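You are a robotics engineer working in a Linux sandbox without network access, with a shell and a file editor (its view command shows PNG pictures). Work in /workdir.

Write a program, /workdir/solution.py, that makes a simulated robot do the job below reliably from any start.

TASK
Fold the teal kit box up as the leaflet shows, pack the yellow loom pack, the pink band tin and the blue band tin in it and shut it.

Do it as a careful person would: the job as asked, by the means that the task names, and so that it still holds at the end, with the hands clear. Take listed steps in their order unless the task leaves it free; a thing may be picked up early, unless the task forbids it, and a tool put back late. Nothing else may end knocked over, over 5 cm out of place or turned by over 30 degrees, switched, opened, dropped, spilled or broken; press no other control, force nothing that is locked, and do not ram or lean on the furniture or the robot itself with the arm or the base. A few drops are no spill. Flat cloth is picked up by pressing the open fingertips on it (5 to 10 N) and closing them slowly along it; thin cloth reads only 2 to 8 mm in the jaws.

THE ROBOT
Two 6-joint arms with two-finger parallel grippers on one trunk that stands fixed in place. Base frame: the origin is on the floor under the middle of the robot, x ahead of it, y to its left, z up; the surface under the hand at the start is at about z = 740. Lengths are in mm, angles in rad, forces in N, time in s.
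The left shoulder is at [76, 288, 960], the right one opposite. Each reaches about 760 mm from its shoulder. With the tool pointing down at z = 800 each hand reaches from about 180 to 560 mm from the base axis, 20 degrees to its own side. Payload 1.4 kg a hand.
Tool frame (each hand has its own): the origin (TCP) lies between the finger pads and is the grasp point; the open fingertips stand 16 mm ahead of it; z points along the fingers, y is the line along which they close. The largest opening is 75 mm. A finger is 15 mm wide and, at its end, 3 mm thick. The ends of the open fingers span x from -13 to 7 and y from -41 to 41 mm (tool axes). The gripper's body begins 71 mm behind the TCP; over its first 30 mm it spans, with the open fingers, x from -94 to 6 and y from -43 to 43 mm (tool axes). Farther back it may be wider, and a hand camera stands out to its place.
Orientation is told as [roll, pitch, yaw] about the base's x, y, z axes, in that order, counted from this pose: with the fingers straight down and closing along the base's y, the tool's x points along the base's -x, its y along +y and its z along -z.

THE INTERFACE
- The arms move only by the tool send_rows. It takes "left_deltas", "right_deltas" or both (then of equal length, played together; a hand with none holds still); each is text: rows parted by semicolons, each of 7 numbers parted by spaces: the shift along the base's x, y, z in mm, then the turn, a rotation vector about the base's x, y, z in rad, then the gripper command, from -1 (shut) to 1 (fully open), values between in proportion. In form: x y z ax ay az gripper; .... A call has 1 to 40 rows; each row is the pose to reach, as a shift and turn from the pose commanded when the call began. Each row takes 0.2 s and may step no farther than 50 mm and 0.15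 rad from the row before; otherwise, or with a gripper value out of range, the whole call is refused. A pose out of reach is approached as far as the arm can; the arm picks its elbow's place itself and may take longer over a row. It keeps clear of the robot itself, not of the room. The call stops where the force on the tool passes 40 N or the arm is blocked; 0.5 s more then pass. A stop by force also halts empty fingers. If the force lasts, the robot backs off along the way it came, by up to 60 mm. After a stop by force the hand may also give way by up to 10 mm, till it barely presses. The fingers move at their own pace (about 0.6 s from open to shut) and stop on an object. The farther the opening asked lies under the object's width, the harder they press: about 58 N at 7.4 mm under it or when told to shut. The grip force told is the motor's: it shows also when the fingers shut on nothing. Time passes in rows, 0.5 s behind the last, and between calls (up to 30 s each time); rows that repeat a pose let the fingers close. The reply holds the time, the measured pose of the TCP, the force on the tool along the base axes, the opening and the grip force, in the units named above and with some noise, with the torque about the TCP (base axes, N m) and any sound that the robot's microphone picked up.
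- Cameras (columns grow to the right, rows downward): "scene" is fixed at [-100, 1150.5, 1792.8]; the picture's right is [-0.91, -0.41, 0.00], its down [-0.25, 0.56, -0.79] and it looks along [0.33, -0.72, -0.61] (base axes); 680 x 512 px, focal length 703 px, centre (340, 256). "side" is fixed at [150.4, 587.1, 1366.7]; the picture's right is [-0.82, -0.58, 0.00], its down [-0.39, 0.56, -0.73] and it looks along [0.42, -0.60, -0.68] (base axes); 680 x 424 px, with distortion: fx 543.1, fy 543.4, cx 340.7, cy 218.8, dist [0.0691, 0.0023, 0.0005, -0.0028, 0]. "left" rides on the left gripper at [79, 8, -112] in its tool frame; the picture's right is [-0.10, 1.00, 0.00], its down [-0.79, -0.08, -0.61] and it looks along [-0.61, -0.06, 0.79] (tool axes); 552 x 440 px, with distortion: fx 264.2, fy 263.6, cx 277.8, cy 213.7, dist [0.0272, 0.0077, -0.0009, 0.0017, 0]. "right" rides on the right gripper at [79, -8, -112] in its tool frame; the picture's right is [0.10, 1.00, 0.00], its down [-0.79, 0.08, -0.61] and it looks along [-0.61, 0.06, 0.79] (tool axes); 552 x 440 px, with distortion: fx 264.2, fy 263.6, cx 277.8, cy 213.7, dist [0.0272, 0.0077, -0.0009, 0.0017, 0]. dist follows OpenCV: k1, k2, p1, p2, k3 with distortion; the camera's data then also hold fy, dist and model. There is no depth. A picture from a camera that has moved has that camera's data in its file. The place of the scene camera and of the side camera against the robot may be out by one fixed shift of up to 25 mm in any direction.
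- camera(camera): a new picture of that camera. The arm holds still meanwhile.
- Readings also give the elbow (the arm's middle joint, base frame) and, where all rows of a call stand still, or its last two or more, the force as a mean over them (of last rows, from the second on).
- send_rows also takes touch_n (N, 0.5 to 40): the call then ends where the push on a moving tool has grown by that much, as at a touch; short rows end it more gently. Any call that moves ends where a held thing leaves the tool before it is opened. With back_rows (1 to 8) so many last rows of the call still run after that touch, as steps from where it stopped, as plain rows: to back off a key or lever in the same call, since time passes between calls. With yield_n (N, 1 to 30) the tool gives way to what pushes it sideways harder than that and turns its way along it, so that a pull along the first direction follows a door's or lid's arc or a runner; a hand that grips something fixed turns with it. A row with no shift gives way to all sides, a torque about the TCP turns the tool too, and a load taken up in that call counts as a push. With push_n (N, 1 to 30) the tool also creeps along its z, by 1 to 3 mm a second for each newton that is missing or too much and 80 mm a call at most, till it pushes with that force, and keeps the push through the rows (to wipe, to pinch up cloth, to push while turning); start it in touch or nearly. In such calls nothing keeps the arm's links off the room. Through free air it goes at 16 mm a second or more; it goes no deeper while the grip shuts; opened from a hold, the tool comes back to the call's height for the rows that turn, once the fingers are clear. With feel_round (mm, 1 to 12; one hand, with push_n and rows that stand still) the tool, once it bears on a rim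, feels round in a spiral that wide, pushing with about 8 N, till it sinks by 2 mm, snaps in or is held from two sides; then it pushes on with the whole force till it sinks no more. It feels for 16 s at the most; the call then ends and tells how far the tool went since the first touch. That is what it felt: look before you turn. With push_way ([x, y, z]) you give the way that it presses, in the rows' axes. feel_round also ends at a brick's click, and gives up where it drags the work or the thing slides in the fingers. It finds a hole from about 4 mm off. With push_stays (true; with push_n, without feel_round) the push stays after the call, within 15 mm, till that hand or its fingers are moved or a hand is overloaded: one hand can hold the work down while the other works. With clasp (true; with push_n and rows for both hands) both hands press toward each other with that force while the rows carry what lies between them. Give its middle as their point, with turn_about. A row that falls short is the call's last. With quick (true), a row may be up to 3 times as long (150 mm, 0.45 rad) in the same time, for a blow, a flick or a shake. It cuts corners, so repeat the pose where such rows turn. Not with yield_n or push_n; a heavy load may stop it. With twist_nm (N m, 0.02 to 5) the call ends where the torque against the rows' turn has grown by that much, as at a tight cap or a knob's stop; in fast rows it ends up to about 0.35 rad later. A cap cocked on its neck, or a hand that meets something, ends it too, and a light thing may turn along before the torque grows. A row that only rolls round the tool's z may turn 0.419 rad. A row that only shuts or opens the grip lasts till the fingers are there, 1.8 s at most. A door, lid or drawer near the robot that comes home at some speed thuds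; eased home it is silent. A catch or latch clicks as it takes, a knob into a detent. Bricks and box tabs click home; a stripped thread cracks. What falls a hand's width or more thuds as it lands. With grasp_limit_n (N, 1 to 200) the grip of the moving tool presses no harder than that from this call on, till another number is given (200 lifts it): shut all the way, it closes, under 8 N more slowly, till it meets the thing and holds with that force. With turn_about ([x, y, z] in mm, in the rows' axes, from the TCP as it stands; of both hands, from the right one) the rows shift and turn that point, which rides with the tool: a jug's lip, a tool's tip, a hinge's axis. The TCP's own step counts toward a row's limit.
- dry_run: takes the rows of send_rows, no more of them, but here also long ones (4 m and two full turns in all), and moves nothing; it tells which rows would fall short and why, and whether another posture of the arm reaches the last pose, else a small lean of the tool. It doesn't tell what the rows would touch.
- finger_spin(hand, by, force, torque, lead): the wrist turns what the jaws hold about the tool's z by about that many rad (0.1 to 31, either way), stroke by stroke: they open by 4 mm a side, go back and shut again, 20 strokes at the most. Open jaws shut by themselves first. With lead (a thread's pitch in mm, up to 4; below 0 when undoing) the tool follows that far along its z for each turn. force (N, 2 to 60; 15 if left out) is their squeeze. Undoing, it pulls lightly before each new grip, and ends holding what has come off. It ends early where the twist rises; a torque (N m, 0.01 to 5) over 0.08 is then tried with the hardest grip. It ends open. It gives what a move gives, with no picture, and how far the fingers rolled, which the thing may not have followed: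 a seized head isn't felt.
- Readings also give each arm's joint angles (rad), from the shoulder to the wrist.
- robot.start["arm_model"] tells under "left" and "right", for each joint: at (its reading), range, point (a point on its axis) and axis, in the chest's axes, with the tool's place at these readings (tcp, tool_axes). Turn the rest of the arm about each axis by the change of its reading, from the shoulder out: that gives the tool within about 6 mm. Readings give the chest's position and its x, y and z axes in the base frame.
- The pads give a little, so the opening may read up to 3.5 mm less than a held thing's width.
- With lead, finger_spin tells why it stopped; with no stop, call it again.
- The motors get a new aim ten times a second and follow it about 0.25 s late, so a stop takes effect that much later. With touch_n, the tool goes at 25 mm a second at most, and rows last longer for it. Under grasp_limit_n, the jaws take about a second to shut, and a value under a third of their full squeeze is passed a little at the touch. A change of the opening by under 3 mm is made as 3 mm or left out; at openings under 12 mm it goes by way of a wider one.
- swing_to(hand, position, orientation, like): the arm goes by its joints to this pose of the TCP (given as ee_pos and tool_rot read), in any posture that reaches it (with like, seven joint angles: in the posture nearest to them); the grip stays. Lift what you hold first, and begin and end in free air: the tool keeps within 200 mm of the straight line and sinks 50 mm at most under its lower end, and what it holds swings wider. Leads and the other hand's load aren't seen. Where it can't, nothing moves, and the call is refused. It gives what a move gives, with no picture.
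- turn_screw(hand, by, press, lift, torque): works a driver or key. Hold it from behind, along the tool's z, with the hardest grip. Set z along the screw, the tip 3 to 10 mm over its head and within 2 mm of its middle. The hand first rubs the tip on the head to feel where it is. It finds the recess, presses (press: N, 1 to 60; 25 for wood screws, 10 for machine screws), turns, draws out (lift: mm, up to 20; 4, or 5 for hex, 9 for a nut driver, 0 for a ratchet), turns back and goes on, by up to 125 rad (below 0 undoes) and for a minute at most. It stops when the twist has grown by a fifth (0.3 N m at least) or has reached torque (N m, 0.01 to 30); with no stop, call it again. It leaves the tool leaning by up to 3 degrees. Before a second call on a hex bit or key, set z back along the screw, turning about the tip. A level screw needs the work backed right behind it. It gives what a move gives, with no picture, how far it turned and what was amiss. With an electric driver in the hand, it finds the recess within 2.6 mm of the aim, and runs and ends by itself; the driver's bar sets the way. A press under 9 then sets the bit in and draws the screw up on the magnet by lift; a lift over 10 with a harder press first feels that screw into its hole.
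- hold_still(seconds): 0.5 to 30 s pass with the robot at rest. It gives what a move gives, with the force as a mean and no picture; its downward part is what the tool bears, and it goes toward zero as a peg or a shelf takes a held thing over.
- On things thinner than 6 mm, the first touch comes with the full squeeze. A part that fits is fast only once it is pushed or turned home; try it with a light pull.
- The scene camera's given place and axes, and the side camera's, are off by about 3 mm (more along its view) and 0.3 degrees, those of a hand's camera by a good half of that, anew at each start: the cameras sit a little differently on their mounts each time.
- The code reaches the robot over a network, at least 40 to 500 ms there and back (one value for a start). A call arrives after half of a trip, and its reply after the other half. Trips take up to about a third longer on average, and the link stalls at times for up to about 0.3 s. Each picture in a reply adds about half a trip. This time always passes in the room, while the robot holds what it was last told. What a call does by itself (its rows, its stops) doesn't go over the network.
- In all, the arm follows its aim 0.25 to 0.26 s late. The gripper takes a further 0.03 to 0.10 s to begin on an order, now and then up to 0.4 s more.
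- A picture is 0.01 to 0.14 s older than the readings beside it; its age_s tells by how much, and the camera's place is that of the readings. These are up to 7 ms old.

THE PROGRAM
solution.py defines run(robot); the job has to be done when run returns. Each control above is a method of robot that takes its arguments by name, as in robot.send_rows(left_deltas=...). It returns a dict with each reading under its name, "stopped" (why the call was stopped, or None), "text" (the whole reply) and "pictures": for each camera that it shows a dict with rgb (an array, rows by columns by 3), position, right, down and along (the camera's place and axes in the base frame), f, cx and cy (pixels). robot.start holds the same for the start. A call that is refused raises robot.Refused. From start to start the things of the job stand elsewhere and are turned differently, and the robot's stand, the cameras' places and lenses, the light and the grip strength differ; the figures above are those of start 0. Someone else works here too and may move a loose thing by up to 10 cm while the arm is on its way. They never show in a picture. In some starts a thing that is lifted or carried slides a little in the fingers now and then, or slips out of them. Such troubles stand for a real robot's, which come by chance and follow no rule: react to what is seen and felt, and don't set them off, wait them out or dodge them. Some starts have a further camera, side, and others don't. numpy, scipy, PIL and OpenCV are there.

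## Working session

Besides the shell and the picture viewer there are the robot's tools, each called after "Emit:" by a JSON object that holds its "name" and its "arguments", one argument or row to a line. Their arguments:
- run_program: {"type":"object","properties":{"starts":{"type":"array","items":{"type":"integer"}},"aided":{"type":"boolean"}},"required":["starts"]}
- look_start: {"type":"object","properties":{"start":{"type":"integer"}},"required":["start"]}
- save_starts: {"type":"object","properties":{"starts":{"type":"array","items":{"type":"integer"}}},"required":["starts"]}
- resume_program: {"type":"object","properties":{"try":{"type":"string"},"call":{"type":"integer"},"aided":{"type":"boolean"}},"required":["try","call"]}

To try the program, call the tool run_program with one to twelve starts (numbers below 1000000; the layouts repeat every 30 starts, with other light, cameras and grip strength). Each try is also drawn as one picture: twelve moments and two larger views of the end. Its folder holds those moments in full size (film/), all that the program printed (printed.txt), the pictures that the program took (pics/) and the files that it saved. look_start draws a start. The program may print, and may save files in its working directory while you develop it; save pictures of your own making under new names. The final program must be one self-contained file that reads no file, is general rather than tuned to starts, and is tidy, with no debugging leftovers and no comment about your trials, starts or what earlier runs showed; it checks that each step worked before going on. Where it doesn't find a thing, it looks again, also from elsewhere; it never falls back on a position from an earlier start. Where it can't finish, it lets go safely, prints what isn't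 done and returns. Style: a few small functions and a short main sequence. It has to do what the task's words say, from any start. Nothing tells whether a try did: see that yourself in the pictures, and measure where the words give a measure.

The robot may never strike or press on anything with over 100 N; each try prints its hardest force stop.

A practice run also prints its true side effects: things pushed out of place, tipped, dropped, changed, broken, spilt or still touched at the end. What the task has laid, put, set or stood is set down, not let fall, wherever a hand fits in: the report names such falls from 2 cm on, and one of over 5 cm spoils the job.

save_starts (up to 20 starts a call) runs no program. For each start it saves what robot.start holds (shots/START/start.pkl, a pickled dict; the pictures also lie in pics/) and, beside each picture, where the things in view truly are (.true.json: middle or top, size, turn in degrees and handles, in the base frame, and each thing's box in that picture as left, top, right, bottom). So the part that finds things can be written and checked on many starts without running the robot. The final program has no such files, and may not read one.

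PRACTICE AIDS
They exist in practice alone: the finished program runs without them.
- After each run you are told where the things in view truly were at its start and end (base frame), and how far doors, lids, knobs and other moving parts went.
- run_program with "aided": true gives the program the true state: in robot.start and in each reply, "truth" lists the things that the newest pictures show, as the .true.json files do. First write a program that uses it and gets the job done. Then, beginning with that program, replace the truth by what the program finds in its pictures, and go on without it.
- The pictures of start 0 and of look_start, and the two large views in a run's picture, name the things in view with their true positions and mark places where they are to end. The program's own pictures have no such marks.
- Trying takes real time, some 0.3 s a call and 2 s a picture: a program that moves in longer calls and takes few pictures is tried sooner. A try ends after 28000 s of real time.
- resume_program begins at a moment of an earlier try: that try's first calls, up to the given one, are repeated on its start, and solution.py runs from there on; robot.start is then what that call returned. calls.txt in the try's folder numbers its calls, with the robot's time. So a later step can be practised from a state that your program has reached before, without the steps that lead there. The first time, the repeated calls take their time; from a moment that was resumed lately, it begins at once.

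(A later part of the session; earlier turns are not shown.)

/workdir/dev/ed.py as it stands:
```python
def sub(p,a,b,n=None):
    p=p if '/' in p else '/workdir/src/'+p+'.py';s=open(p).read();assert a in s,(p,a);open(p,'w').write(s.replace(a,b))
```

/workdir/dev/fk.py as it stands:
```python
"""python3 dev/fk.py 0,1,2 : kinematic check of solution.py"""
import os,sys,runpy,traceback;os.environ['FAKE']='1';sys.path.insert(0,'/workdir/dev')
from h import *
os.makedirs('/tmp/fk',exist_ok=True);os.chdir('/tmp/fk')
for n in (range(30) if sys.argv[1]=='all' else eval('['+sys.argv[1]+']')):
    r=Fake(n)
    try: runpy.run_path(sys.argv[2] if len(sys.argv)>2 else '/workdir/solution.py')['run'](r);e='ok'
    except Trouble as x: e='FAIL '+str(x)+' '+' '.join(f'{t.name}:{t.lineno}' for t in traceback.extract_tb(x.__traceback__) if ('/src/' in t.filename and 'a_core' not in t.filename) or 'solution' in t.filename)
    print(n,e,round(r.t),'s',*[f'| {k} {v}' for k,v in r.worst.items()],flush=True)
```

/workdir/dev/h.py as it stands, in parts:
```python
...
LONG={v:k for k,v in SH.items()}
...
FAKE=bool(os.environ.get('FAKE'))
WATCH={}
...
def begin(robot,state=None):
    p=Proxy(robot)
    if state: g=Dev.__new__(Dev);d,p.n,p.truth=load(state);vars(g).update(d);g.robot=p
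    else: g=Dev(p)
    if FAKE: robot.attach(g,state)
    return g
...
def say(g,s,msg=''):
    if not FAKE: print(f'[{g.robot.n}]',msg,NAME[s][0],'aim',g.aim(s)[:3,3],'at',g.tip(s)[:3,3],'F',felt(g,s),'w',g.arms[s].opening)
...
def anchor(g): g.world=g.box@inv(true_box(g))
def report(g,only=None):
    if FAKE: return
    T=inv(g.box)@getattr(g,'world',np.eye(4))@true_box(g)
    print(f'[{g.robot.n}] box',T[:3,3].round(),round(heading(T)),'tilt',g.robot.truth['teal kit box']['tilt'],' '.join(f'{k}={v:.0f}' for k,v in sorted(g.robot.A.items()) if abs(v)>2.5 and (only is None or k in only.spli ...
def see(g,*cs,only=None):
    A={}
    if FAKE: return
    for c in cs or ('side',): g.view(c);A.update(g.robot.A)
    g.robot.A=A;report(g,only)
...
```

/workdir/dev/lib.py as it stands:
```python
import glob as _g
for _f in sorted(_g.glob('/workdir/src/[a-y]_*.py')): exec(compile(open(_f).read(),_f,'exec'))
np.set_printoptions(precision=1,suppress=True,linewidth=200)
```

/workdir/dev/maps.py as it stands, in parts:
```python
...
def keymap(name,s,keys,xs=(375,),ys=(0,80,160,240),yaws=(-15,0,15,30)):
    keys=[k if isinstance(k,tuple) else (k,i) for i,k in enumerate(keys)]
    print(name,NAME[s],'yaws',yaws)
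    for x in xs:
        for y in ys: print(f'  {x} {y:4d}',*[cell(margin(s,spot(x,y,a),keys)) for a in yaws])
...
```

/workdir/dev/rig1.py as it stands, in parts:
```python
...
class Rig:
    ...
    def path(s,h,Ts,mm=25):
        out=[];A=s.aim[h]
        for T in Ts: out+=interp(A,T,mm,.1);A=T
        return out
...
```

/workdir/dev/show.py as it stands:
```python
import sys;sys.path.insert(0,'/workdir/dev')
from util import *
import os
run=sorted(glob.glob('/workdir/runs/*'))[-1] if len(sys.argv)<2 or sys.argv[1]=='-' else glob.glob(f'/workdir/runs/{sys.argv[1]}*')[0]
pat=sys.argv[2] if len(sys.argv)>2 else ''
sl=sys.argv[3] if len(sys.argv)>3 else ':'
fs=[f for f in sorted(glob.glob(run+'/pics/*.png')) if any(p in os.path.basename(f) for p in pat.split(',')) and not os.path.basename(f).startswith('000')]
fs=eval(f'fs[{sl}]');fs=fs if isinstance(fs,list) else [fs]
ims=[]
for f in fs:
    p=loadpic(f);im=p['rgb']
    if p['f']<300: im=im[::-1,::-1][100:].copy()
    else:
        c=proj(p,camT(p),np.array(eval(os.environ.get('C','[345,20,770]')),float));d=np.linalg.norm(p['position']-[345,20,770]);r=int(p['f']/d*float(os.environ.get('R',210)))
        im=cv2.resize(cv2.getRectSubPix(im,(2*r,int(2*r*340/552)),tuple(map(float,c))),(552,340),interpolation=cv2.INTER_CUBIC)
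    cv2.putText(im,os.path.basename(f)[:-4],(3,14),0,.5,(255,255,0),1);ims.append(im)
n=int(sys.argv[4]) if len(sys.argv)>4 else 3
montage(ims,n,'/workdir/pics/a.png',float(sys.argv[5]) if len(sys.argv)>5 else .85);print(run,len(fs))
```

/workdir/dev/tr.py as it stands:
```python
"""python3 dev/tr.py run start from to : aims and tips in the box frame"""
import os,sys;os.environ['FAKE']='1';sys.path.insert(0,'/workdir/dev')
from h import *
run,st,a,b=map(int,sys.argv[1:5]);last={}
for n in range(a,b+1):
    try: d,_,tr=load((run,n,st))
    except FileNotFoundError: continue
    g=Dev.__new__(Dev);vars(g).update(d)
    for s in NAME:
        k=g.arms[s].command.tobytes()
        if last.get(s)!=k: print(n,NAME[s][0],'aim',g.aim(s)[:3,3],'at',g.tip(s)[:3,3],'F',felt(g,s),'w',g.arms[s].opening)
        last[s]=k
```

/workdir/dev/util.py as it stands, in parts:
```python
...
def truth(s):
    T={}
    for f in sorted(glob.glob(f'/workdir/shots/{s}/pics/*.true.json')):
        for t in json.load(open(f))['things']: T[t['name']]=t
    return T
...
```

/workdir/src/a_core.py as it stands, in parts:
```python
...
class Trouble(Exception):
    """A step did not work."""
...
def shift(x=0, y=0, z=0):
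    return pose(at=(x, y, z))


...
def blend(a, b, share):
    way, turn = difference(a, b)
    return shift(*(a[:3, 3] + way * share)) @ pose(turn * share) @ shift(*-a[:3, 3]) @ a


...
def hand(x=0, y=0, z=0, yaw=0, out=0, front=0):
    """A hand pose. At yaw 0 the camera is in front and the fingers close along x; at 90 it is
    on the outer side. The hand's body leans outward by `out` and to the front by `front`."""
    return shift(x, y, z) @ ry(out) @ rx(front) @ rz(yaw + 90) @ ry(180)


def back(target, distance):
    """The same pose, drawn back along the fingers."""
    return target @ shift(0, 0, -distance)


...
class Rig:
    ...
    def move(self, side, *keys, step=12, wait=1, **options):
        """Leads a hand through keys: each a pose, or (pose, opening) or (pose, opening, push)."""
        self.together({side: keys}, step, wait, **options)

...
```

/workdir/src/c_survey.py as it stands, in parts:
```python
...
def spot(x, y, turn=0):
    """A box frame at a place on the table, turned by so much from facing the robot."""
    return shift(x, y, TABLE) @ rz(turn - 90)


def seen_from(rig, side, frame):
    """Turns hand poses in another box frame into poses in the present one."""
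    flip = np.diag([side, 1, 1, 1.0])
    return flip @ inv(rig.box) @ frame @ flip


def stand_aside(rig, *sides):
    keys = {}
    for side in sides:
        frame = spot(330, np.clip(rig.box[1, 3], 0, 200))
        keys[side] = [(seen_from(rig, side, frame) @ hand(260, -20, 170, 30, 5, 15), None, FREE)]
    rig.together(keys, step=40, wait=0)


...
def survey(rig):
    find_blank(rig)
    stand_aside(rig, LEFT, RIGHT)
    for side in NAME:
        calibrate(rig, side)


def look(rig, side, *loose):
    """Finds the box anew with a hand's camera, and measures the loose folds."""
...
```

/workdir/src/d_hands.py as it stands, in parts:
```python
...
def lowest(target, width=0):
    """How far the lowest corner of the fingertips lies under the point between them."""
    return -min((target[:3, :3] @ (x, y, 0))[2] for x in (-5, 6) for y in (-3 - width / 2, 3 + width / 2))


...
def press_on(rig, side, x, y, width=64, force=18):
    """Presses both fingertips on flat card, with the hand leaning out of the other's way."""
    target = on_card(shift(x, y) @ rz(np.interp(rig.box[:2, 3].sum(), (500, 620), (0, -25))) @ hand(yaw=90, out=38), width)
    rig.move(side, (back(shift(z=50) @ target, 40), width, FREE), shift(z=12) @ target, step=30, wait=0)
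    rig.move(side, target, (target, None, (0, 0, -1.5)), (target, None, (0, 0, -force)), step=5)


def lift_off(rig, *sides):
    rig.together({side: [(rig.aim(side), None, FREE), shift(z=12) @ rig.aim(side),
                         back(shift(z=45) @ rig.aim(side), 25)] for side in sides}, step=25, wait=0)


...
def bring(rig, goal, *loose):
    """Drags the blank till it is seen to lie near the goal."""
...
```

Emit:
{"name": "resume_program", "arguments": {
  "try": "073_start14",
  "call": 76,
  "aided": true
}}

```text
start 14: the program ran to its end; ended at 220 s after 117 calls; force stops 0; side effects: none; picture: runs/077_start14/film.png
truly, at the start (base frame, mm): teal kit box middle [350.0, 238.0, 741.0], turned -121.0 degrees; yellow loom pack middle [446.0, -214.0, 758.0], turned -146.0 degrees; teal kit box inside top [354.0, 236.0, 742.0], turned -121.0 degrees; pink band tin middle [362.0, -90.0, 757.0], turned -146.0 degrees; blue band tin middle [404.0, -152.0, 757.0], turned -146.0 degrees; teal kit box right outer wall middle [294.0, 142.0, 741.0], turned to -0.0 degrees (shut 90.0, open 0.0); teal kit box right wall top middle [280.0, 119.0, 741.0], turned to -0.0 degrees (shut 90.0, open 0.0); teal kit box right inner wall middle [266.0, 96.0, 741.0], turned to -0.0 degrees (shut 90.0, open 0.0); teal kit box right back ear middle [361.0, 109.0, 741.0], turned to 0.0 degrees (shut 90.0, open 0.0); teal kit box right front ear middle [233.0, 185.0, 741.0], turned to -0.0 degrees (shut 90.0, open 0.0); teal kit box back wall middle [416.0, 199.0, 741.0], turned to -0.0 degrees (shut 90.0, open 0.0); teal kit box front wall middle [285.0, 276.0, 741.0], turned to 0.0 degrees (shut 90.0, open 0.0); teal kit box right lid wing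 middle [433.0, 78.0, 741.0], turned to 0.0 degrees (shut 90.0, open 0.0); teal kit box lid middle [480.0, 161.0, 741.0], turned to -0.0 degrees (shut 90.0, open 0.0); teal kit box left outer wall middle [407.0, 333.0, 741.0], turned to -0.0 degrees (shut 90.0, open 0.0); teal kit box left back ear middle [468.0, 291.0, 741.0], turned to 0.0 degrees (shut 90.0, open 0.0)
truly, at the end (base frame, mm): teal kit box middle [379.0, 176.0, 741.0], turned -79.0 degrees; yellow loom pack middle [446.0, -214.0, 758.0], turned -146.0 degrees; teal kit box inside top [383.0, 177.0, 742.0], turned -79.0 degrees; pink band tin middle [362.0, -90.0, 757.0], turned -146.0 degrees; blue band tin middle [404.0, -152.0, 757.0], turned -146.0 degrees; teal kit box right inner wall middle [411.0, 14.0, 741.0], turned to 0.2 degrees (shut 90.0, open 0.0); teal kit box right wall top middle [406.0, 40.0, 741.0], turned to -0.2 degrees (shut 90.0, open 0.0); teal kit box right outer wall middle [401.0, 67.0, 741.0], turned to 0.0 degrees (shut 90.0, open 0.0); teal kit box right front ear middle [334.0, 60.0, 758.0], turned to 0.8 degrees (shut 90.0, open 0.0); teal kit box right back ear middle [471.0, 87.0, 750.0], turned to 0.6 degrees (shut 90.0, open 0.0); teal kit box left inner wall middle [347.0, 338.0, 741.0], turned to -0.3 degrees (shut 90.0, open 0.0); teal kit box left wall top middle [352.0, 312.0, 741.0], turned to -0.3 degrees (shut 90.0, open 0.0); party goods board middle [404.0, -152.0, 744.0], turned -146.0 degrees; teal kit box left back ear middle [425.0, 286.0, 765.0], turned to 46.1 degrees (shut 90.0, open 0.0); teal kit box left outer wall middle [358.0, 285.0, 741.0], turned to 0.4 degrees (shut 90.0, open 0.0); teal kit box left front ear middle [305.0, 262.0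, 769.0], turned to 45.1 degrees (shut 90.0, open 0.0)
truly, parts that move: teal kit box right outer wall turns from 90 (shut) to 0 (open) degrees: -0 at the start, -0.1 to 2.1 on the way, 0 at the end; teal kit box right wall top turns from 90 (shut) to 0 (open) degrees: -0 at the start, -0.3 to 0.6 on the way, -0.2 at the end; teal kit box right inner wall turns from 90 (shut) to 0 (open) degrees: -0 at the start, -0 to 0.4 on the way, 0.2 at the end; teal kit box right back ear turns from 90 (shut) to 0 (open) degrees: 0 at the start, 0 to 0.6 on the way, 0.6 at the end; teal kit box right front ear turns from 90 (shut) to 0 (open) degrees: -0 at the start, -0 to 0.9 on the way, 0.8 at the end; teal kit box back wall turns from 90 (shut) to 0 (open) degrees: -0 at the start, -0.2 to 69.4 on the way, 28.8 at the end; teal kit box front wall turns from 90 (shut) to 0 (open) degrees: 0 at the start, -0.1 to 84.8 on the way, 46.5 at the end; teal kit box right lid wing turns from 90 (shut) to 0 (open) degrees: 0 at the start, 0 to 0.1 on the way, 0.1 at the end
[87] box [-1.  1.  0.] 0 tilt 0 
[115] lift_by_ear:43 l aim [83.3 77.  22. ] at [86.2 76.8 21.2] F [-0.9  0.1  0.2] w 0.9
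[116] box [-1.  2.  0.] -1 tilt 0 lbe=85
[122] lift_by_ear:50 l aim [-4.4 84.2 32.4] at [-2.5 84.9 31.9] F [-0.1 -1.5  1.9] w 0.9
[123] box [88. 44.  0.] 1 tilt 0 bw=69 lbe=85
[125] lift_by_ear:52 l aim [108.3  58.   78.6] at [107.6  57.8  77.9] F [0.  0.3 0.5] w 49.9
[126] box [19. -8.  0.] 3 tilt 0 bw=29 lbe=46
locate 273 {'bw': 29, 'lbe': 134}
[129] box [-0.  1.  0.] 0 tilt 0 lbe=46
[157] lift_by_ear:43 l aim [ 83.3 -77.   22. ] at [ 86.6 -78.8  21.1] F [-0.8 -0.2  0.3] w 1.2
[158] box [-1.  2.  0.] 0 tilt 0 lbe=46 lfe=85
[160] lift_by_ear:50 l aim [ 83.3 -56.1  33.9] at [ 86.8 -58.6  37. ] F [-1.  -0.2 -0.9] w 0.9
[161] box [-1.  2.  0.] 0 tilt 0 fw=42 lbe=46 lfe=85
[163] lift_by_ear:52 l aim [108.3 -66.6  75.5] at [107.5 -67.1  74.2] F [0.3 0.2 1.1] w 50.4
[164] box [-1.  2.  0.] 0 tilt 0 fw=19 lbe=46 lfe=46
[166] fold_front_wall:70 l aim [ 41.5 -93.6   9.8] at [ 41.5 -94.2   9.1] F [ 0.3 -0.7  1.4] w 35.4
[167] box [-1.  2.  0.] 0 tilt 0 fw=19 lfe=46
[169] fold_front_wall:71 l aim [40.8  1.8 18.2] at [ 51.9 -26.6   2.3] F [ 0.6  2.4 -3.2] w 35.4
[170] box [-2. 10.  0.] -3 tilt 0 fw=85 lbe=46 lfe=46
[172] fold_front_wall:73 l aim [ 41.2 -46.4  85.3] at [ 41.5 -47.4  85.4] F [-0.2  0.5 -0.5] w 35.4
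[173] box [-2. 10.  0.] -3 tilt 0 fw=46 lbe=46 lfe=45
locate 59 {'fw': 122, 'bw': 44}
[176] box [ -0. -25.   0.] -9 tilt 0 lbe=46 lfe=45
[178] fold_back_wall:86 l aim [150.  88.   7.] at [151.   88.4   7.7] F [-0.5  0.1 -0.3] w 0.0
[179] box [ -0. -25.   0.] -9 tilt 0 lbe=46
[181] fold_back_wall:87 l aim [70. 70. 24.] at [69.1 68.7 26. ] F [-0.2 -0.5 -0.2] w 0.0
[182] box [ -0. -25.   6.] -9 tilt 3 bw=32 lbe=49
[184] fold_back_wall:88 l aim [66.  22.  17.8] at [79.8 25.8  0.1] F [-1.6 -3.1 -7.5] w 0.0
[185] box [ -2. -37.   2.] -5 tilt 1 bw=29 lbe=60
[187] fold_back_wall:91 l aim [150. 100.  40.] at [148.8  98.5  39. ] F [ 0.5 -0.4  0.6] w 0.0
[188] box [ -2. -35.   0.] -6 tilt 0 lbe=46
locate 279 {'fw': 47, 'bw': 23, 'lfe': 37, 'lbe': 46}
[193] box [-2.  2.  0.] 0 tilt 0 lbe=46 lfe=45
```

```bash
cd /workdir; ls runs/077_start14/pics | tr '\n' ' '; C=[380,170,770] R=200 python3 dev/show.py - scene,left 6:15 3 .8; python3 dev/tr.py 77 14 164 174
```

```text
091_left.json 091_left.png 103_left.json 103_left.png 137_left.json 137_left.png 146_left.json 146_left.png 149_left.json 149_left.png 153_left.json 153_left.png 185_left.json 185_left.png 189_left.json 189_left.png 192_left.json 192_left.png 195_scene.json 195_scene.png 198_scene.json 198_scene.png 201_scene.json 201_scene.png 204_left.json 204_left.png 207_scene.json 207_scene.png 210_scene.json 210_scene.png 213_scene.json 213_scene.png 216_scene.json 216_scene.png 221_left.json 221_left.png /workdir/runs/077_start14 9
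164 l aim [108.3 -66.6  75.5] at [107.5 -67.1  74.2] F [0.3 0.2 1.1] w 50.4
164 r aim [160.    0.    4.2] at [162.5  -2.8   2.2] F [ -0.4   0.2 -17.9] w 63.7
166 l aim [ 41.5 -93.6   9.8] at [ 41.5 -94.2   9.1] F [ 0.3 -0.7  1.4] w 35.4
169 l aim [40.8  1.8 18.2] at [ 51.9 -26.6   2.3] F [ 0.6  2.4 -3.2] w 35.4
172 l aim [ 41.2 -46.4  85.3] at [ 41.5 -47.4  85.4] F [-0.2  0.5 -0.5] w 35.4
```

View /workdir/pics/a.png

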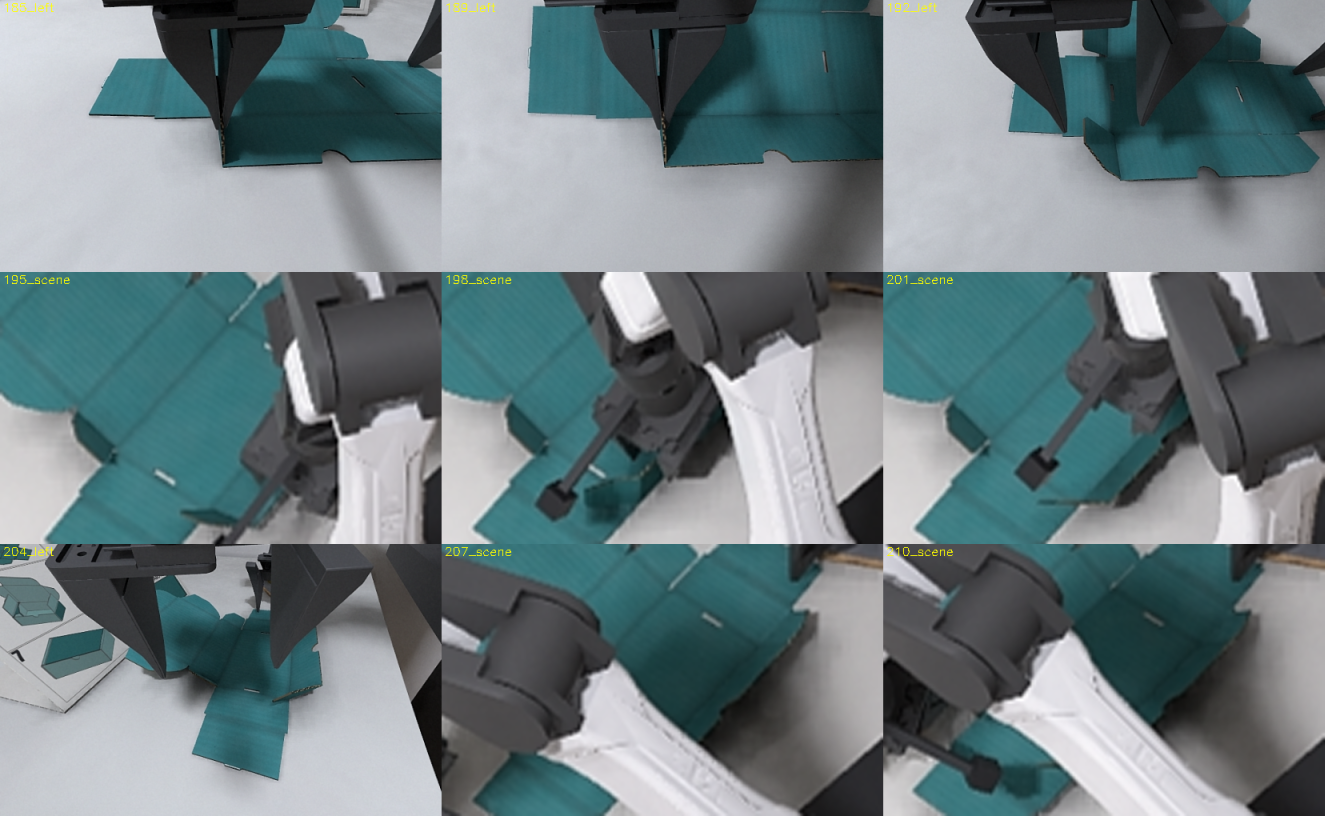

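```bash
cd /workdir; cat > solution.py <<'E'
import sys;sys.path.insert(0,'/workdir/dev')
from h import *
def run(robot):
    g=begin(robot,(77,167,14))
    def pad(angle, front, push, radius=38, under=-1):
        place = hand(40, -51 - radius * cos(angle), radius * sin(angle) - under, 90, 18, front)
        return place @ shift(0, -18), 36, push
    for k in [pad(angle, 16, (0, 1.5, 0), 49, 10) for angle in (18, 30, 45, 60, 72)]+[pad(90,12,(0,2.5,0)),pad(100,12,(0,3,0)),pad(110,12,(0,4,0)),pad(120,12,(0,5,-.5))]:
        g.move(LEFT,k,step=7);say(g,LEFT);see(g,'left',only='fw lfe')
    say(g,RIGHT)
E
```

```text
(no output)
```

Emit:
{"name": "resume_program", "arguments": {
  "try": "077_start14",
  "call": 167,
  "aided": true
}}

```text
start 14: the program ran to its end; ended at 196 s after 27 calls; force stops 0; side effects: kit box front is still touched; kit box right inner is still touched; picture: runs/078_start14/film.png
truly, at the start (base frame, mm): teal kit box middle [350.0, 238.0, 741.0], turned -121.0 degrees; yellow loom pack middle [446.0, -214.0, 758.0], turned -146.0 degrees; teal kit box inside top [354.0, 236.0, 742.0], turned -121.0 degrees; pink band tin middle [362.0, -90.0, 757.0], turned -146.0 degrees; blue band tin middle [404.0, -152.0, 757.0], turned -146.0 degrees; teal kit box right outer wall middle [294.0, 142.0, 741.0], turned to -0.0 degrees (shut 90.0, open 0.0); teal kit box right wall top middle [280.0, 119.0, 741.0], turned to -0.0 degrees (shut 90.0, open 0.0); teal kit box right inner wall middle [266.0, 96.0, 741.0], turned to -0.0 degrees (shut 90.0, open 0.0); teal kit box right back ear middle [361.0, 109.0, 741.0], turned to 0.0 degrees (shut 90.0, open 0.0); teal kit box right front ear middle [233.0, 185.0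, 741.0], turned to -0.0 degrees (shut 90.0, open 0.0); teal kit box back wall middle [416.0, 199.0, 741.0], turned to -0.0 degrees (shut 90.0, open 0.0); teal kit box front wall middle [285.0, 276.0, 741.0], turned to 0.0 degrees (shut 90.0, open 0.0); teal kit box right lid wing middle [433.0, 78.0, 741.0], turned to 0.0 degrees (shut 90.0, open 0.0); teal kit box lid middle [480.0, 161.0, 741.0], turned to -0.0 degrees (shut 90.0, open 0.0); teal kit box left outer wall middle [407.0, 333.0, 741.0], turned to -0.0 degrees (shut 90.0, open 0.0); teal kit box left back ear middle [468.0, 291.0, 741.0], turned to 0.0 degrees (shut 90.0, open 0.0)
truly, at the end (base frame, mm): teal kit box middle [400.0, 177.0, 742.0], turned -85.0 degrees; yellow loom pack middle [446.0, -214.0, 758.0], turned -146.0 degrees; teal kit box inside top [404.0, 178.0, 743.0], turned -85.0 degrees; pink band tin middle [362.0, -90.0, 757.0], turned -146.0 degrees; blue band tin middle [404.0, -152.0, 757.0], turned -146.0 degrees; teal kit box right inner wall middle [414.0, 13.0, 741.0], turned to 0.1 degrees (shut 90.0, open 0.0); teal kit box right wall top middle [412.0, 40.0, 741.0], turned to -0.1 degrees (shut 90.0, open 0.0); teal kit box front wall middle [352.0, 173.0, 767.0], turned to 96.6 degrees (shut 90.0, open 0.0); teal kit box right outer wall middle [410.0, 67.0, 741.0], turned to 1.0 degrees (shut 90.0, open 0.0); teal kit box left front ear middle [359.0, 273.0, 766.0], turned to 45.3 degrees (shut 90.0, open 0.0); teal kit box right front ear middle [361.0, 68.0, 764.0], turned to 0.9 degrees (shut 90.0, open 0.0); teal kit box left outer wall middle [391.0, 288.0, 742.0], turned to -4.2 degrees (shut 90.0, open 0.0); teal kit box right back ear middle [481.0, 78.0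, 752.0], turned to 0.1 degrees (shut 90.0, open 0.0); teal kit box left wall top middle [388.0, 315.0, 741.0], turned to 2.3 degrees (shut 90.0, open 0.0); teal kit box left back ear middle [456.0, 281.0, 769.0], turned to 46.2 degrees (shut 90.0, open 0.0); teal kit box back wall middle [473.0, 183.0, 754.0], turned to 28.2 degrees (shut 90.0, open 0.0)
truly, parts that move: teal kit box right outer wall turns from 90 (shut) to 0 (open) degrees: -0 at the start, -0.4 to 1 on the way, 1 at the end; teal kit box right wall top turns from 90 (shut) to 0 (open) degrees: -0 at the start, -0.3 to 1.5 on the way, -0.1 at the end; teal kit box right inner wall turns from 90 (shut) to 0 (open) degrees: -0 at the start, -0 to 1.9 on the way, 0.1 at the end; teal kit box right back ear turns from 90 (shut) to 0 (open) degrees: 0 at the start, 0 to 0.1 on the way, 0.1 at the end; teal kit box right front ear turns from 90 (shut) to 0 (open) degrees: -0 at the start, -0 to 0.9 on the way, 0.9 at the end; teal kit box back wall turns from 90 (shut) to 0 (open) degrees: -0 at the start, -0.2 to 69.4 on the way, 28.2 at the end; teal kit box front wall turns from 90 (shut) to 0 (open) degrees: 0 at the start, -0.1 to 96.6 on the way, 96.6 at the end; teal kit box right lid wing turns from 90 (shut) to 0 (open) degrees: 0 at the start, 0 to 0.1 on the way, 0.1 at the end
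[169]  l aim [ 41.5 -80.3   9.9] at [ 40.  -77.3   9.2] F [ 0.7 -1.1  5.9] w 35.4
[170] box [-1.  2.  0.] 0 tilt 0 fw=18 lfe=46
[172]  l aim [ 41.5 -76.1  19.2] at [ 39.3 -74.9  19.7] F [0.1 1.5 0.8] w 35.6
[173] box [-1.  2.  4.] 0 tilt 2 fw=25 lfe=46
[175]  l aim [ 41.5 -68.3  29.4] at [ 39.1 -71.4  28.2] F [0.4 2.  0.1] w 35.6
[176] box [-1.  3.  7.] 0 tilt 3 fw=33 lfe=46
[178]  l aim [ 41.5 -58.2  37.2] at [ 39.4 -65.7  34.6] F [ 0.4  2.9 -0.4] w 35.6
[179] box [-1.  4.  8.] -1 tilt 3 fw=40 lfe=46
[181]  l aim [ 41.5 -48.8  41.3] at [ 40.8 -58.7  38. ] F [ 0.1  3.4 -1.3] w 35.6
[182] box [-1.  7.  7.] -2 tilt 3 fw=47 lfe=46
[184]  l aim [ 41.2 -33.4  42.6] at [ 41.5 -32.5  44.1] F [-0.6  3.1 -2.1] w 35.6
[185] box [-1.  7.  2.] -2 tilt 1 fw=81 lfe=46
[187]  l aim [ 41.2 -26.8  42. ] at [ 41.4 -23.5  43.8] F [-0.2  2.9 -0.4] w 35.6
[188] box [-1.  7.  1.] -2 tilt 0 fw=94 lfe=46
[190]  l aim [ 41.2 -20.4  40.3] at [ 41.6 -15.9  43.1] F [-0.4  4.  -1.2] w 35.6
[191] box [-1. 12.  1.] -3 tilt 1 fw=96 lfe=45
[193]  l aim [ 41.2 -14.4  37.5] at [41.6 -5.1 41.4] F [-0.6  4.2 -1. ] w 35.6
[194] box [ 0. 21.  1.] -6 tilt 1 fw=97 lfe=45
[194]  r aim [160.    0.    4.2] at [163.   -0.9   2.1] F [ -0.5   0.  -18. ] w 63.7
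```

```bash
cd /workdir; cat > /tmp/m1.py <<'E'
import sys;sys.path.insert(0,'/workdir/dev')
from maps import *
Lid=lambda th: shift(0,51,50.75)@rx(th)
for th,out,front in ((-48,45,0),(-48,55,0),(-48,65,0),(-48,55,20),(-25,50,0),(0,45,0)):
    ks=[Lid(th)@hand(77.2+a,-b,55,90,out,front) for a,b in ((45,-35),(28,-25),(25,3),(-22,3))]
    for s in NAME: keymap(f'vee {th} {out} {front}',s,ks,xs=(330,388),ys=(80,240),yaws=(-10,5,20))
E
python3 /tmp/m1.py
```

```text
vee -48 45 0 left yaws (-10, 5, 20)
  330   80  -99(x:0  )      -99(x:0  )        3(4:0  )    
  330  240  -99(x:0  )      -99(x:0  )      -33(4:0  )    
  388   80  -99(x:0  )      -99(x:0  )      -13(4:0  )    
  388  240  -99(x:0  )      -99(x:0  )      -99(x:0  )    
vee -48 45 0 right yaws (-10, 5, 20)
  330   80   10(4:0  )      -99(x:0  )      -99(x:0  )    
  330  240  -99(x:3  )      -99(x:0  )      -99(x:0  )    
  388   80  -99(x:0  )      -99(x:0  )      -99(x:0  )    
  388  240  -99(x:0  )      -99(x:0  )      -99(x:0  )    
vee -48 55 0 left yaws (-10, 5, 20)
  330   80  -99(x:0  )      -23(4:0  )        8(4:0  )    
  330  240  -99(x:0  )      -99(x:0  )      -31(4:0  )    
  388   80  -99(x:0  )      -99(x:0  )       -4(4:0  )    
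  388  240  -99(x:0  )      -99(x:0  )      -99(x:0  )    
vee -48 55 0 right yaws (-10, 5, 20)
  330   80   21(5:2  )      -99(x:0  )      -99(x:0  )    
  330  240   24(5:0  )      -99(x:0  )      -99(x:0  )    
  388   80    5(4:0  )      -99(x:0  )      -99(x:0  )    
  388  240  -99(x:3  )      -99(x:0  )      -99(x:0  )    
vee -48 65 0 left yaws (-10, 5, 20)
  330   80  -99(x:0  )      -19(4:0  )       13(4:0  )    
  330  240  -99(x:0  )      -99(x:0  )      -30(4:0  )    
  388   80  -99(x:0  )      -99(x:0  )        5(4:0  )    
  388  240  -99(x:0  )      -99(x:0  )      -99(x:0  )    
vee -48 65 0 right yaws (-10, 5, 20)
  330   80   15(5:0  )      -99(x:0  )      -99(x:0  )    
  330  240   24(5:0  )      -99(x:0  )      -99(x:0  )    
  388   80   14(5:0  )      -99(x:0  )      -99(x:0  )    
  388  240   22(5:0  )      -99(x:0  )      -99(x:0  )    
vee -48 55 20 left yaws (-10, 5, 20)
  330   80   -1(4:0  )       26(4:0  )       36(5:1  )    
  330  240  -99(x:0  )       -7(4:0  )       12(4:0  )    
  388   80  -99(x:0  )       13(4:0  )       36(5:0  )    
  388  240  -99(x:0  )      -99(x:0  )        4(4:0  )    
vee -48 55 20 right yaws (-10, 5, 20)
  330   80   38(5:0  )       32(4:0  )      -99(x:0  )    
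  330  240   46(5:0  )      -99(x:0  )      -99(x:0  )    
  388   80   37(5:0  )      -99(x:0  )      -99(x:0  )    
  388  240   37(3:3  )      -99(x:0  )      -99(x:0  )    
vee -25 50 0 left yaws (-10, 5, 20)
  330   80  -14(4:0  )       12(4:0  )       34(5:3  )    
  330  240  -99(x:0  )      -18(4:0  )       -0(4:0  )    
  388   80  -99(x:0  )       -1(4:0  )       29(4:0  )    
  388  240  -99(x:0  )      -99(x:0  )       -9(4:0  )    
vee -25 50 0 right yaws (-10, 5, 20)
  330   80   34(5:0  )       17(4:0  )      -99(x:0  )    
  330  240   41(5:0  )      -99(x:0  )      -99(x:0  )    
  388   80   34(5:0  )      -99(x:0  )      -99(x:0  )    
  388  240   39(3:3  )      -99(x:0  )      -99(x:0  )    
vee 0 45 0 left yaws (-10, 5, 20)
  330   80   18(6:0  )       33(6:0  )       34(3:2  )    
  330  240  -11(6:2  )       -1(6:0  )       10(6:0  )    
  388   80   17(6:0  )       34(6:0  )       46(5:0  )    
  388  240  -10(4:0  )        3(6:0  )       17(6:0  )    
vee 0 45 0 right yaws (-10, 5, 20)
  330   80   50(3:2  )       46(5:0  )       30(4:0  )    
  330  240   64(5:0  )       53(5:0  )      -99(x:0  )    
  388   80   51(5:0  )       44(4:0  )        5(4:0  )    
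  388  240   61(5:0  )       37(3:3  )      -99(x:0  )    
```

```bash
cd /workdir; cp src/e_walls.py dev/e_walls_old.txt; cat > src/e_walls.py <<'E'


# ---------------------------------------------------------------- the front and back walls

def flip(rig, crease, y, length):
    """Raises a flat flap on the left by the grip of one finger pad on its edge, and ends astride it."""
    turned = hand(out=4, front=6)

    def pad(reach, height):
        return shift(crease + reach, y, height + lowest(turned)) @ turned @ shift(0, 27.5)

    def felt():
        return (rig.tip(LEFT) - pad(0, 0))[[0, 2], 3]

    def arc(angle, force, under=0):
        push = (-force * cos(angle) - angle / 60 * sin(angle), 0, angle / 60 * cos(angle) - force * sin(angle))
        return pad(length * cos(angle), table + length * sin(angle) - under), None, push

    rig.move(LEFT, (pad(length + 10, 50), 55, FREE), step=35, wait=0)
    for stroke in range(6):
        rig.move(LEFT, (pad(length + 10, 12), 55, FREE), step=20, wait=0)
        rig.move(LEFT, pad(length + 9, 1), (pad(length + 8, -1), None, (0, 0, -2)), step=4)
        table = felt()[1]
        rig.move(LEFT, (pad(length, table), None, (-2, 0, -2)), (pad(length, table), None, (-5, 0, -2)), step=4)
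        # The first stroke only sets the edge off the table, so that the next takes it higher on the pad.
        rig.move(LEFT, arc(0, 5), arc(12, 5), arc(25, 4.5), *[arc(38, 4, 2)][:stroke], step=4)
        if stroke and norm(felt() - (0, table)) > length - 9:
            rig.move(LEFT, arc(55, 2, 4), arc(70, 1, 9), step=7, wait=0)
            return
        rig.move(LEFT, (pad(length, 22), None, FREE), wait=0)
    raise Trouble("a flap did not come off the table")


def pinch_flap(rig, grip):
    rig.move(LEFT, (shift(-15) @ grip, None, FREE), (grip, 4), (grip, 0), step=7, wait=2)
    if not 0.5 < rig.arms[LEFT].opening < 3:
        raise Trouble("a flap is not between the fingers")


def drop_flap(rig):
    aim = rig.aim(LEFT)
    rig.move(LEFT, (aim, None, FREE), (shift(14) @ aim, 50), back(shift(25) @ aim, 45), wait=0)


def fold_back_wall(rig, goal):
    """Lifts the lid by a wing, takes the box to `goal` and there bends the back wall far enough
    over for it to spring back to upright."""
    grip = hand(77.2, 158, 20, 0, 6, 0)

    def held(wall, lid=56):
        return shift(0, 51 + 50 * cos(wall), 50 * sin(wall)) @ rx(lid) @ shift(0, -101) @ grip

    press_on(rig, RIGHT, 60, 80)
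    flip(rig, 77.2, 164, 41.3)
    pinch_flap(rig, grip)
    lift_off(rig, RIGHT)
    stand_aside(rig, RIGHT)
    rig.move(LEFT, *[seen_from(rig, LEFT, blend(rig.box, goal, share ** 2)) @ held(15 * share, 56 * share)
                     for share in np.linspace(0, 1, 8)])
    rig.box = goal
    press_on(rig, RIGHT, 55, -35)
    for wall, force in ((40, 0.5), (65, 1.5), (90, 2.6), (105, 3.2), (120, 3.7), (140, 4.5)):
        rig.move(LEFT, (held(wall), None, (0, -force * sin(wall), force * cos(wall))), step=8)
    rig.move(LEFT, (held(158), None, (0, -2, -12)), step=8, wait=2)
    rig.move(LEFT, (held(140), None, (0, -2, -3)), (held(115), None, (0, -1, 0)), (held(88, 45), None, FREE))
    drop_flap(rig)
    lift_off(rig, RIGHT)
    rig.folds.update({"back": 85, "lid": -48, ("wing", LEFT): 45})


def raise_front_wall(rig):
    """Starts the front wall by its ear, pushes it upright with one finger and takes the box by it."""
    grip, crease = hand(83.3, -77, 22, 0, 6, 12), shift(0, -51)

    def held(wall):
        return crease @ rx(-wall) @ inv(crease) @ grip

    def pad(wall, radius=49, under=10, front=16):
        return hand(50, -51 - radius * cos(wall), radius * sin(wall) - under, 90, 38, front) @ shift(0, -18)

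    press_on(rig, RIGHT, 62, 0)
    flip(rig, 83.3, -70, 46.5)
    pinch_flap(rig, grip)
    rig.move(LEFT, held(14), held(28), held(44), wait=2)
    rig.move(LEFT, held(22), wait=0)
    drop_flap(rig)
    rig.move(LEFT, (shift(z=55) @ pad(15, 62), 36), pad(15, 62), step=20, wait=0)
    rig.move(LEFT, *[(pad(wall), None, (0, 1.5, 0.5)) for wall in (18, 30, 45, 60, 72)], (pad(90, 44, 10, 5), None, (0, 2.4, 0)), step=7)
    rig.folds.update({"front": 90, ("front ear", LEFT): 45})
    clamp(rig, LEFT, hand(50, -51, 33, 90, 38))
    lift_off(rig, RIGHT)
E
python3 - <<'E'
import sys;sys.path.insert(0,'/workdir/dev')
from ed import sub
sub('d_hands','''def grab(rig, side, out=38, height=33):
    """Takes the box by its front wall and presses it on the table."""
    grip = hand(50, -51, height, 90, out)
    rig.move(side, (back(shift(z=40) @ grip, 30), 30, FREE), back(grip, 35), grip, (grip, 0), grip, step=20)
    if not 0.5 < rig.arms[side].opening < 3:
        raise Trouble("the front wall is not between the fingers")
    rig.move(side, (grip, None, (0, 0, -15)))
''','''def clamp(rig, side, grip):
    """Shuts the fingers on the front wall and presses the box on the table."""
    rig.move(side, (grip, 0), (grip, None, FREE), wait=2)
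    if not 0.5 < rig.arms[side].opening < 3:
        raise Trouble("the front wall is not between the fingers")
    rig.move(side, (grip, None, (0, 0, -15)))


def grab(rig, side, out=38, height=33):
    """Takes the box by its upright front wall."""
    grip = hand(50, -51, height, 90, out)
    rig.move(side, (back(shift(z=40) @ grip, 30), 30, FREE), back(grip, 35), grip, step=20, wait=0)
    clamp(rig, side, grip)
''')
E
cat > solution.py <<'E'
import sys;sys.path.insert(0,'/workdir/dev')
from h import *
def loc(g,s,*loose):
    n=look(g,s,*[LONG[k] for k in loose])
    if not FAKE: print('locate',n,{k:round(g.folds[LONG[k]]) for k in loose});report(g)
def ymin(g):
    return np.clip(max(t['centre'][1] for k,t in g.robot.truth.items() if k.endswith(('tin','pack')) and not k.startswith('goal'))+272,80,240)
WATCH.update(fold_back_wall='scene',raise_front_wall='scene',clamp='own')
def run(robot):
    if FAKE: g=begin(robot);survey(g);anchor(g)
    else: g=begin(robot,(73,76,14))
    x,y=g.box[:2,3];bring(g,spot(max(min(x-8,330),x-85),np.clip(y+20,0,max(ymin(g),180)),9));report(g)
    y=ymin(g);fold_back_wall(g,spot(max(388,x-35),y,3+(y-60)*.04));loc(g,LEFT)
    raise_front_wall(g);see(g,'scene')
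E
time python3 dev/fk.py 0,2,3,5,7,14,21,29
```

```text
0 ok 177 s
2 ok 177 s
3 ok 177 s
5 ok 176 s
7 ok 177 s
14 ok 178 s
21 ok 177 s
29 ok 177 s
real	1m0.265s
user	0m59.619s
sys	0m0.186s
```

Emit:
{"name": "resume_program", "arguments": {
  "try": "073_start14",
  "call": 76,
  "aided": true
}}

```text
start 14: the program crashed; ended at 152 s after 77 calls; force stops 0; side effects: kit box is still touched; kit box lid is still touched; picture: runs/079_start14/film.png
truly, at the start (base frame, mm): teal kit box middle [350.0, 238.0, 741.0], turned -121.0 degrees; yellow loom pack middle [446.0, -214.0, 758.0], turned -146.0 degrees; teal kit box inside top [354.0, 236.0, 742.0], turned -121.0 degrees; pink band tin middle [362.0, -90.0, 757.0], turned -146.0 degrees; blue band tin middle [404.0, -152.0, 757.0], turned -146.0 degrees; teal kit box right outer wall middle [294.0, 142.0, 741.0], turned to -0.0 degrees (shut 90.0, open 0.0); teal kit box right wall top middle [280.0, 119.0, 741.0], turned to -0.0 degrees (shut 90.0, open 0.0); teal kit box right inner wall middle [266.0, 96.0, 741.0], turned to -0.0 degrees (shut 90.0, open 0.0); teal kit box right back ear middle [361.0, 109.0, 741.0], turned to 0.0 degrees (shut 90.0, open 0.0); teal kit box right front ear middle [233.0, 185.0, 741.0], turned to -0.0 degrees (shut 90.0, open 0.0); teal kit box back wall middle [416.0, 199.0, 741.0], turned to -0.0 degrees (shut 90.0, open 0.0); teal kit box front wall middle [285.0, 276.0, 741.0], turned to 0.0 degrees (shut 90.0, open 0.0); teal kit box right lid wing middle [433.0, 78.0, 741.0], turned to 0.0 degrees (shut 90.0, open 0.0); teal kit box lid middle [480.0, 161.0, 741.0], turned to -0.0 degrees (shut 90.0, open 0.0); teal kit box left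 outer wall middle [407.0, 333.0, 741.0], turned to -0.0 degrees (shut 90.0, open 0.0); teal kit box left back ear middle [468.0, 291.0, 741.0], turned to 0.0 degrees (shut 90.0, open 0.0)
truly, at the end (base frame, mm): teal kit box middle [330.0, 200.0, 741.0], turned -84.0 degrees; yellow loom pack middle [446.0, -214.0, 758.0], turned -146.0 degrees; teal kit box inside top [334.0, 200.0, 742.0], turned -84.0 degrees; pink band tin middle [362.0, -90.0, 757.0], turned -146.0 degrees; blue band tin middle [404.0, -152.0, 757.0], turned -146.0 degrees; teal kit box left lid wing middle [472.0, 311.0, 741.0], turned to 0.0 degrees (shut 90.0, open 0.0); teal kit box right back ear middle [415.0, 103.0, 741.0], turned to 0.1 degrees (shut 90.0, open 0.0); teal kit box back wall middle [405.0, 208.0, 741.0], turned to -0.0 degrees (shut 90.0, open 0.0); teal kit box right lid wing middle [492.0, 120.0, 741.0], turned to 0.1 degrees (shut 90.0, open 0.0); teal kit box right outer wall middle [341.0, 89.0, 741.0], turned to 0.0 degrees (shut 90.0, open 0.0); teal kit box left back ear middle [393.0, 312.0, 741.0], turned to 0.0 degrees (shut 90.0, open 0.0); teal kit box lid middle [480.0, 216.0, 741.0], turned to 0.0 degrees (shut 90.0, open 0.0); teal kit box right wall top middle [344.0, 62.0, 741.0], turned to 0.1 degrees (shut 90.0, open 0.0); teal kit box tuck flap middle [551.0, 223.0, 741.0], turned to -0.0 degrees (shut 90.0, open 0.0); teal kit box right inner wall middle [347.0, 36.0, 741.0], turned to -0.0 degrees (shut 90.0, open 0.0); teal kit box right front ear middle [267.0, 87.0, 741.0], turned to 0.0 degrees (shut 90.0, open 0.0)
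truly, parts that move: teal kit box right outer wall turns from 90 (shut) to 0 (open) degrees: -0 at the start, -0 to -0 on the way, 0 at the end; teal kit box right wall top turns from 90 (shut) to 0 (open) degrees: -0 at the start, -0 to 0.1 on the way, 0.1 at the end; teal kit box right inner wall turns from 90 (shut) to 0 (open) degrees: -0 at the start, -0 to -0 on the way, -0 at the end; teal kit box right back ear turns from 90 (shut) to 0 (open) degrees: 0 at the start, 0 to 0.1 on the way, 0.1 at the end; teal kit box right front ear turns from 90 (shut) to 0 (open) degrees: -0 at the start, -0 to -0 on the way, 0 at the end; teal kit box back wall turns from 90 (shut) to 0 (open) degrees: -0 at the start, -0 to -0 on the way, -0 at the end; teal kit box front wall turns from 90 (shut) to 0 (open) degrees: 0 at the start, 0 to 0 on the way, 0 at the end; teal kit box right lid wing turns from 90 (shut) to 0 (open) degrees: 0 at the start, 0 to 0.1 on the way, 0.1 at the end
[87] box [-0.  1.  0.] 0 tilt 0 
Traceback (most recent call last):
  File "solution.py", line 13, in run
    y=ymin(g);fold_back_wall(g,spot(max(388,x-35),y,3+(y-60)*.04));loc(g,LEFT)
              ~~~~~~~~~~~~~~^^^^^^^^^^^^^^^^^^^^^^^^^^^^^^^^^^^^^^
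  File "/workdir/src/e_walls.py", line 54, in fold_back_wall
    flip(rig, 77.2, 164, 41.3)
    ~~~~^^^^^^^^^^^^^^^^^^^^^^
  File "/workdir/src/e_walls.py", line 31, in flip
    raise Trouble("a flap did not come off the table")
lib.Trouble: a flap did not come off the table
```

```bash
cd /workdir; python3 dev/tr.py 79 14 88 125
```

```text
89 l aim [184.3  19.7 130. ] at [185.1  19.9 130.4] F [ 0.   0.  -0.2] w 75.0
89 r aim [60.  80.  16.2] at [59.6 78.5 17.5] F [-0.2  0.1 -0.2] w 63.7
91 r aim [60.  80.   4.2] at [61.9 76.4  2.1] F [ -0.4   0.2 -13.9] w 63.7
93 l aim [101.1 164.   52.8] at [100.2 163.2  52.4] F [ 0.1 -0.1  0.1] w 56.6
95 l aim [101.1 164.   14.8] at [100.3 161.7  14.6] F [ 0.1  0.  -0.1] w 56.6
97 l aim [ 99.1 164.    1.8] at [ 99.8 162.5   3.7] F [-0.1  0.3 -3. ] w 56.6
99 l aim [ 91.1 164.    3.7] at [ 89.4 162.3   4. ] F [-4.7  0.2 -2.2] w 54.3
101 l aim [ 87.2 164.   21.2] at [ 68.2 161.5  17.1] F [-1.1 -0.2  0.9] w 53.8
103 l aim [ 91.1 164.   24.8] at [ 90.8 163.9  22.8] F [0.1 0.2 0.9] w 53.8
105 l aim [101.1 164.   14.8] at [100.2 163.9  14.5] F [0.1 0.  0.1] w 53.8
107 l aim [ 99.1 164.    1.8] at [ 97.9 163.7   3.4] F [-0.1  0.2 -2.7] w 53.6
109 l aim [ 91.1 164.    3.4] at [ 89.2 164.3   3.9] F [-4.7  0.3 -2.2] w 54.3
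111 l aim [ 82.3 164.   26.8] at [ 66.  160.8  21.8] F [-1.  -0.   0.7] w 53.8
113 l aim [ 91.1 164.   24.8] at [ 90.6 162.8  21.3] F [ 0.2 -0.1  1.5] w 53.8
115 l aim [101.1 164.   14.8] at [100.5 163.6  14.9] F [ 0.2  0.  -0.1] w 53.8
117 l aim [ 99.1 164.    1.8] at [ 98.3 164.1   3.7] F [ 0.   0.  -2.8] w 53.8
119 l aim [ 91.1 164.    3.7] at [ 88.7 163.9   4.1] F [-4.7  0.  -2.1] w 54.3
121 l aim [ 82.3 164.   27.1] at [ 65.2 161.7  22.8] F [-0.9  0.1  0.5] w 53.8
123 l aim [ 91.1 164.   24.8] at [ 89.8 163.3  22.2] F [ 0.1 -0.2  1.1] w 53.8
125 l aim [101.1 164.   14.8] at [101.  164.4  15.3] F [ 0.1 -0.3 -0.2] w 53.8
```

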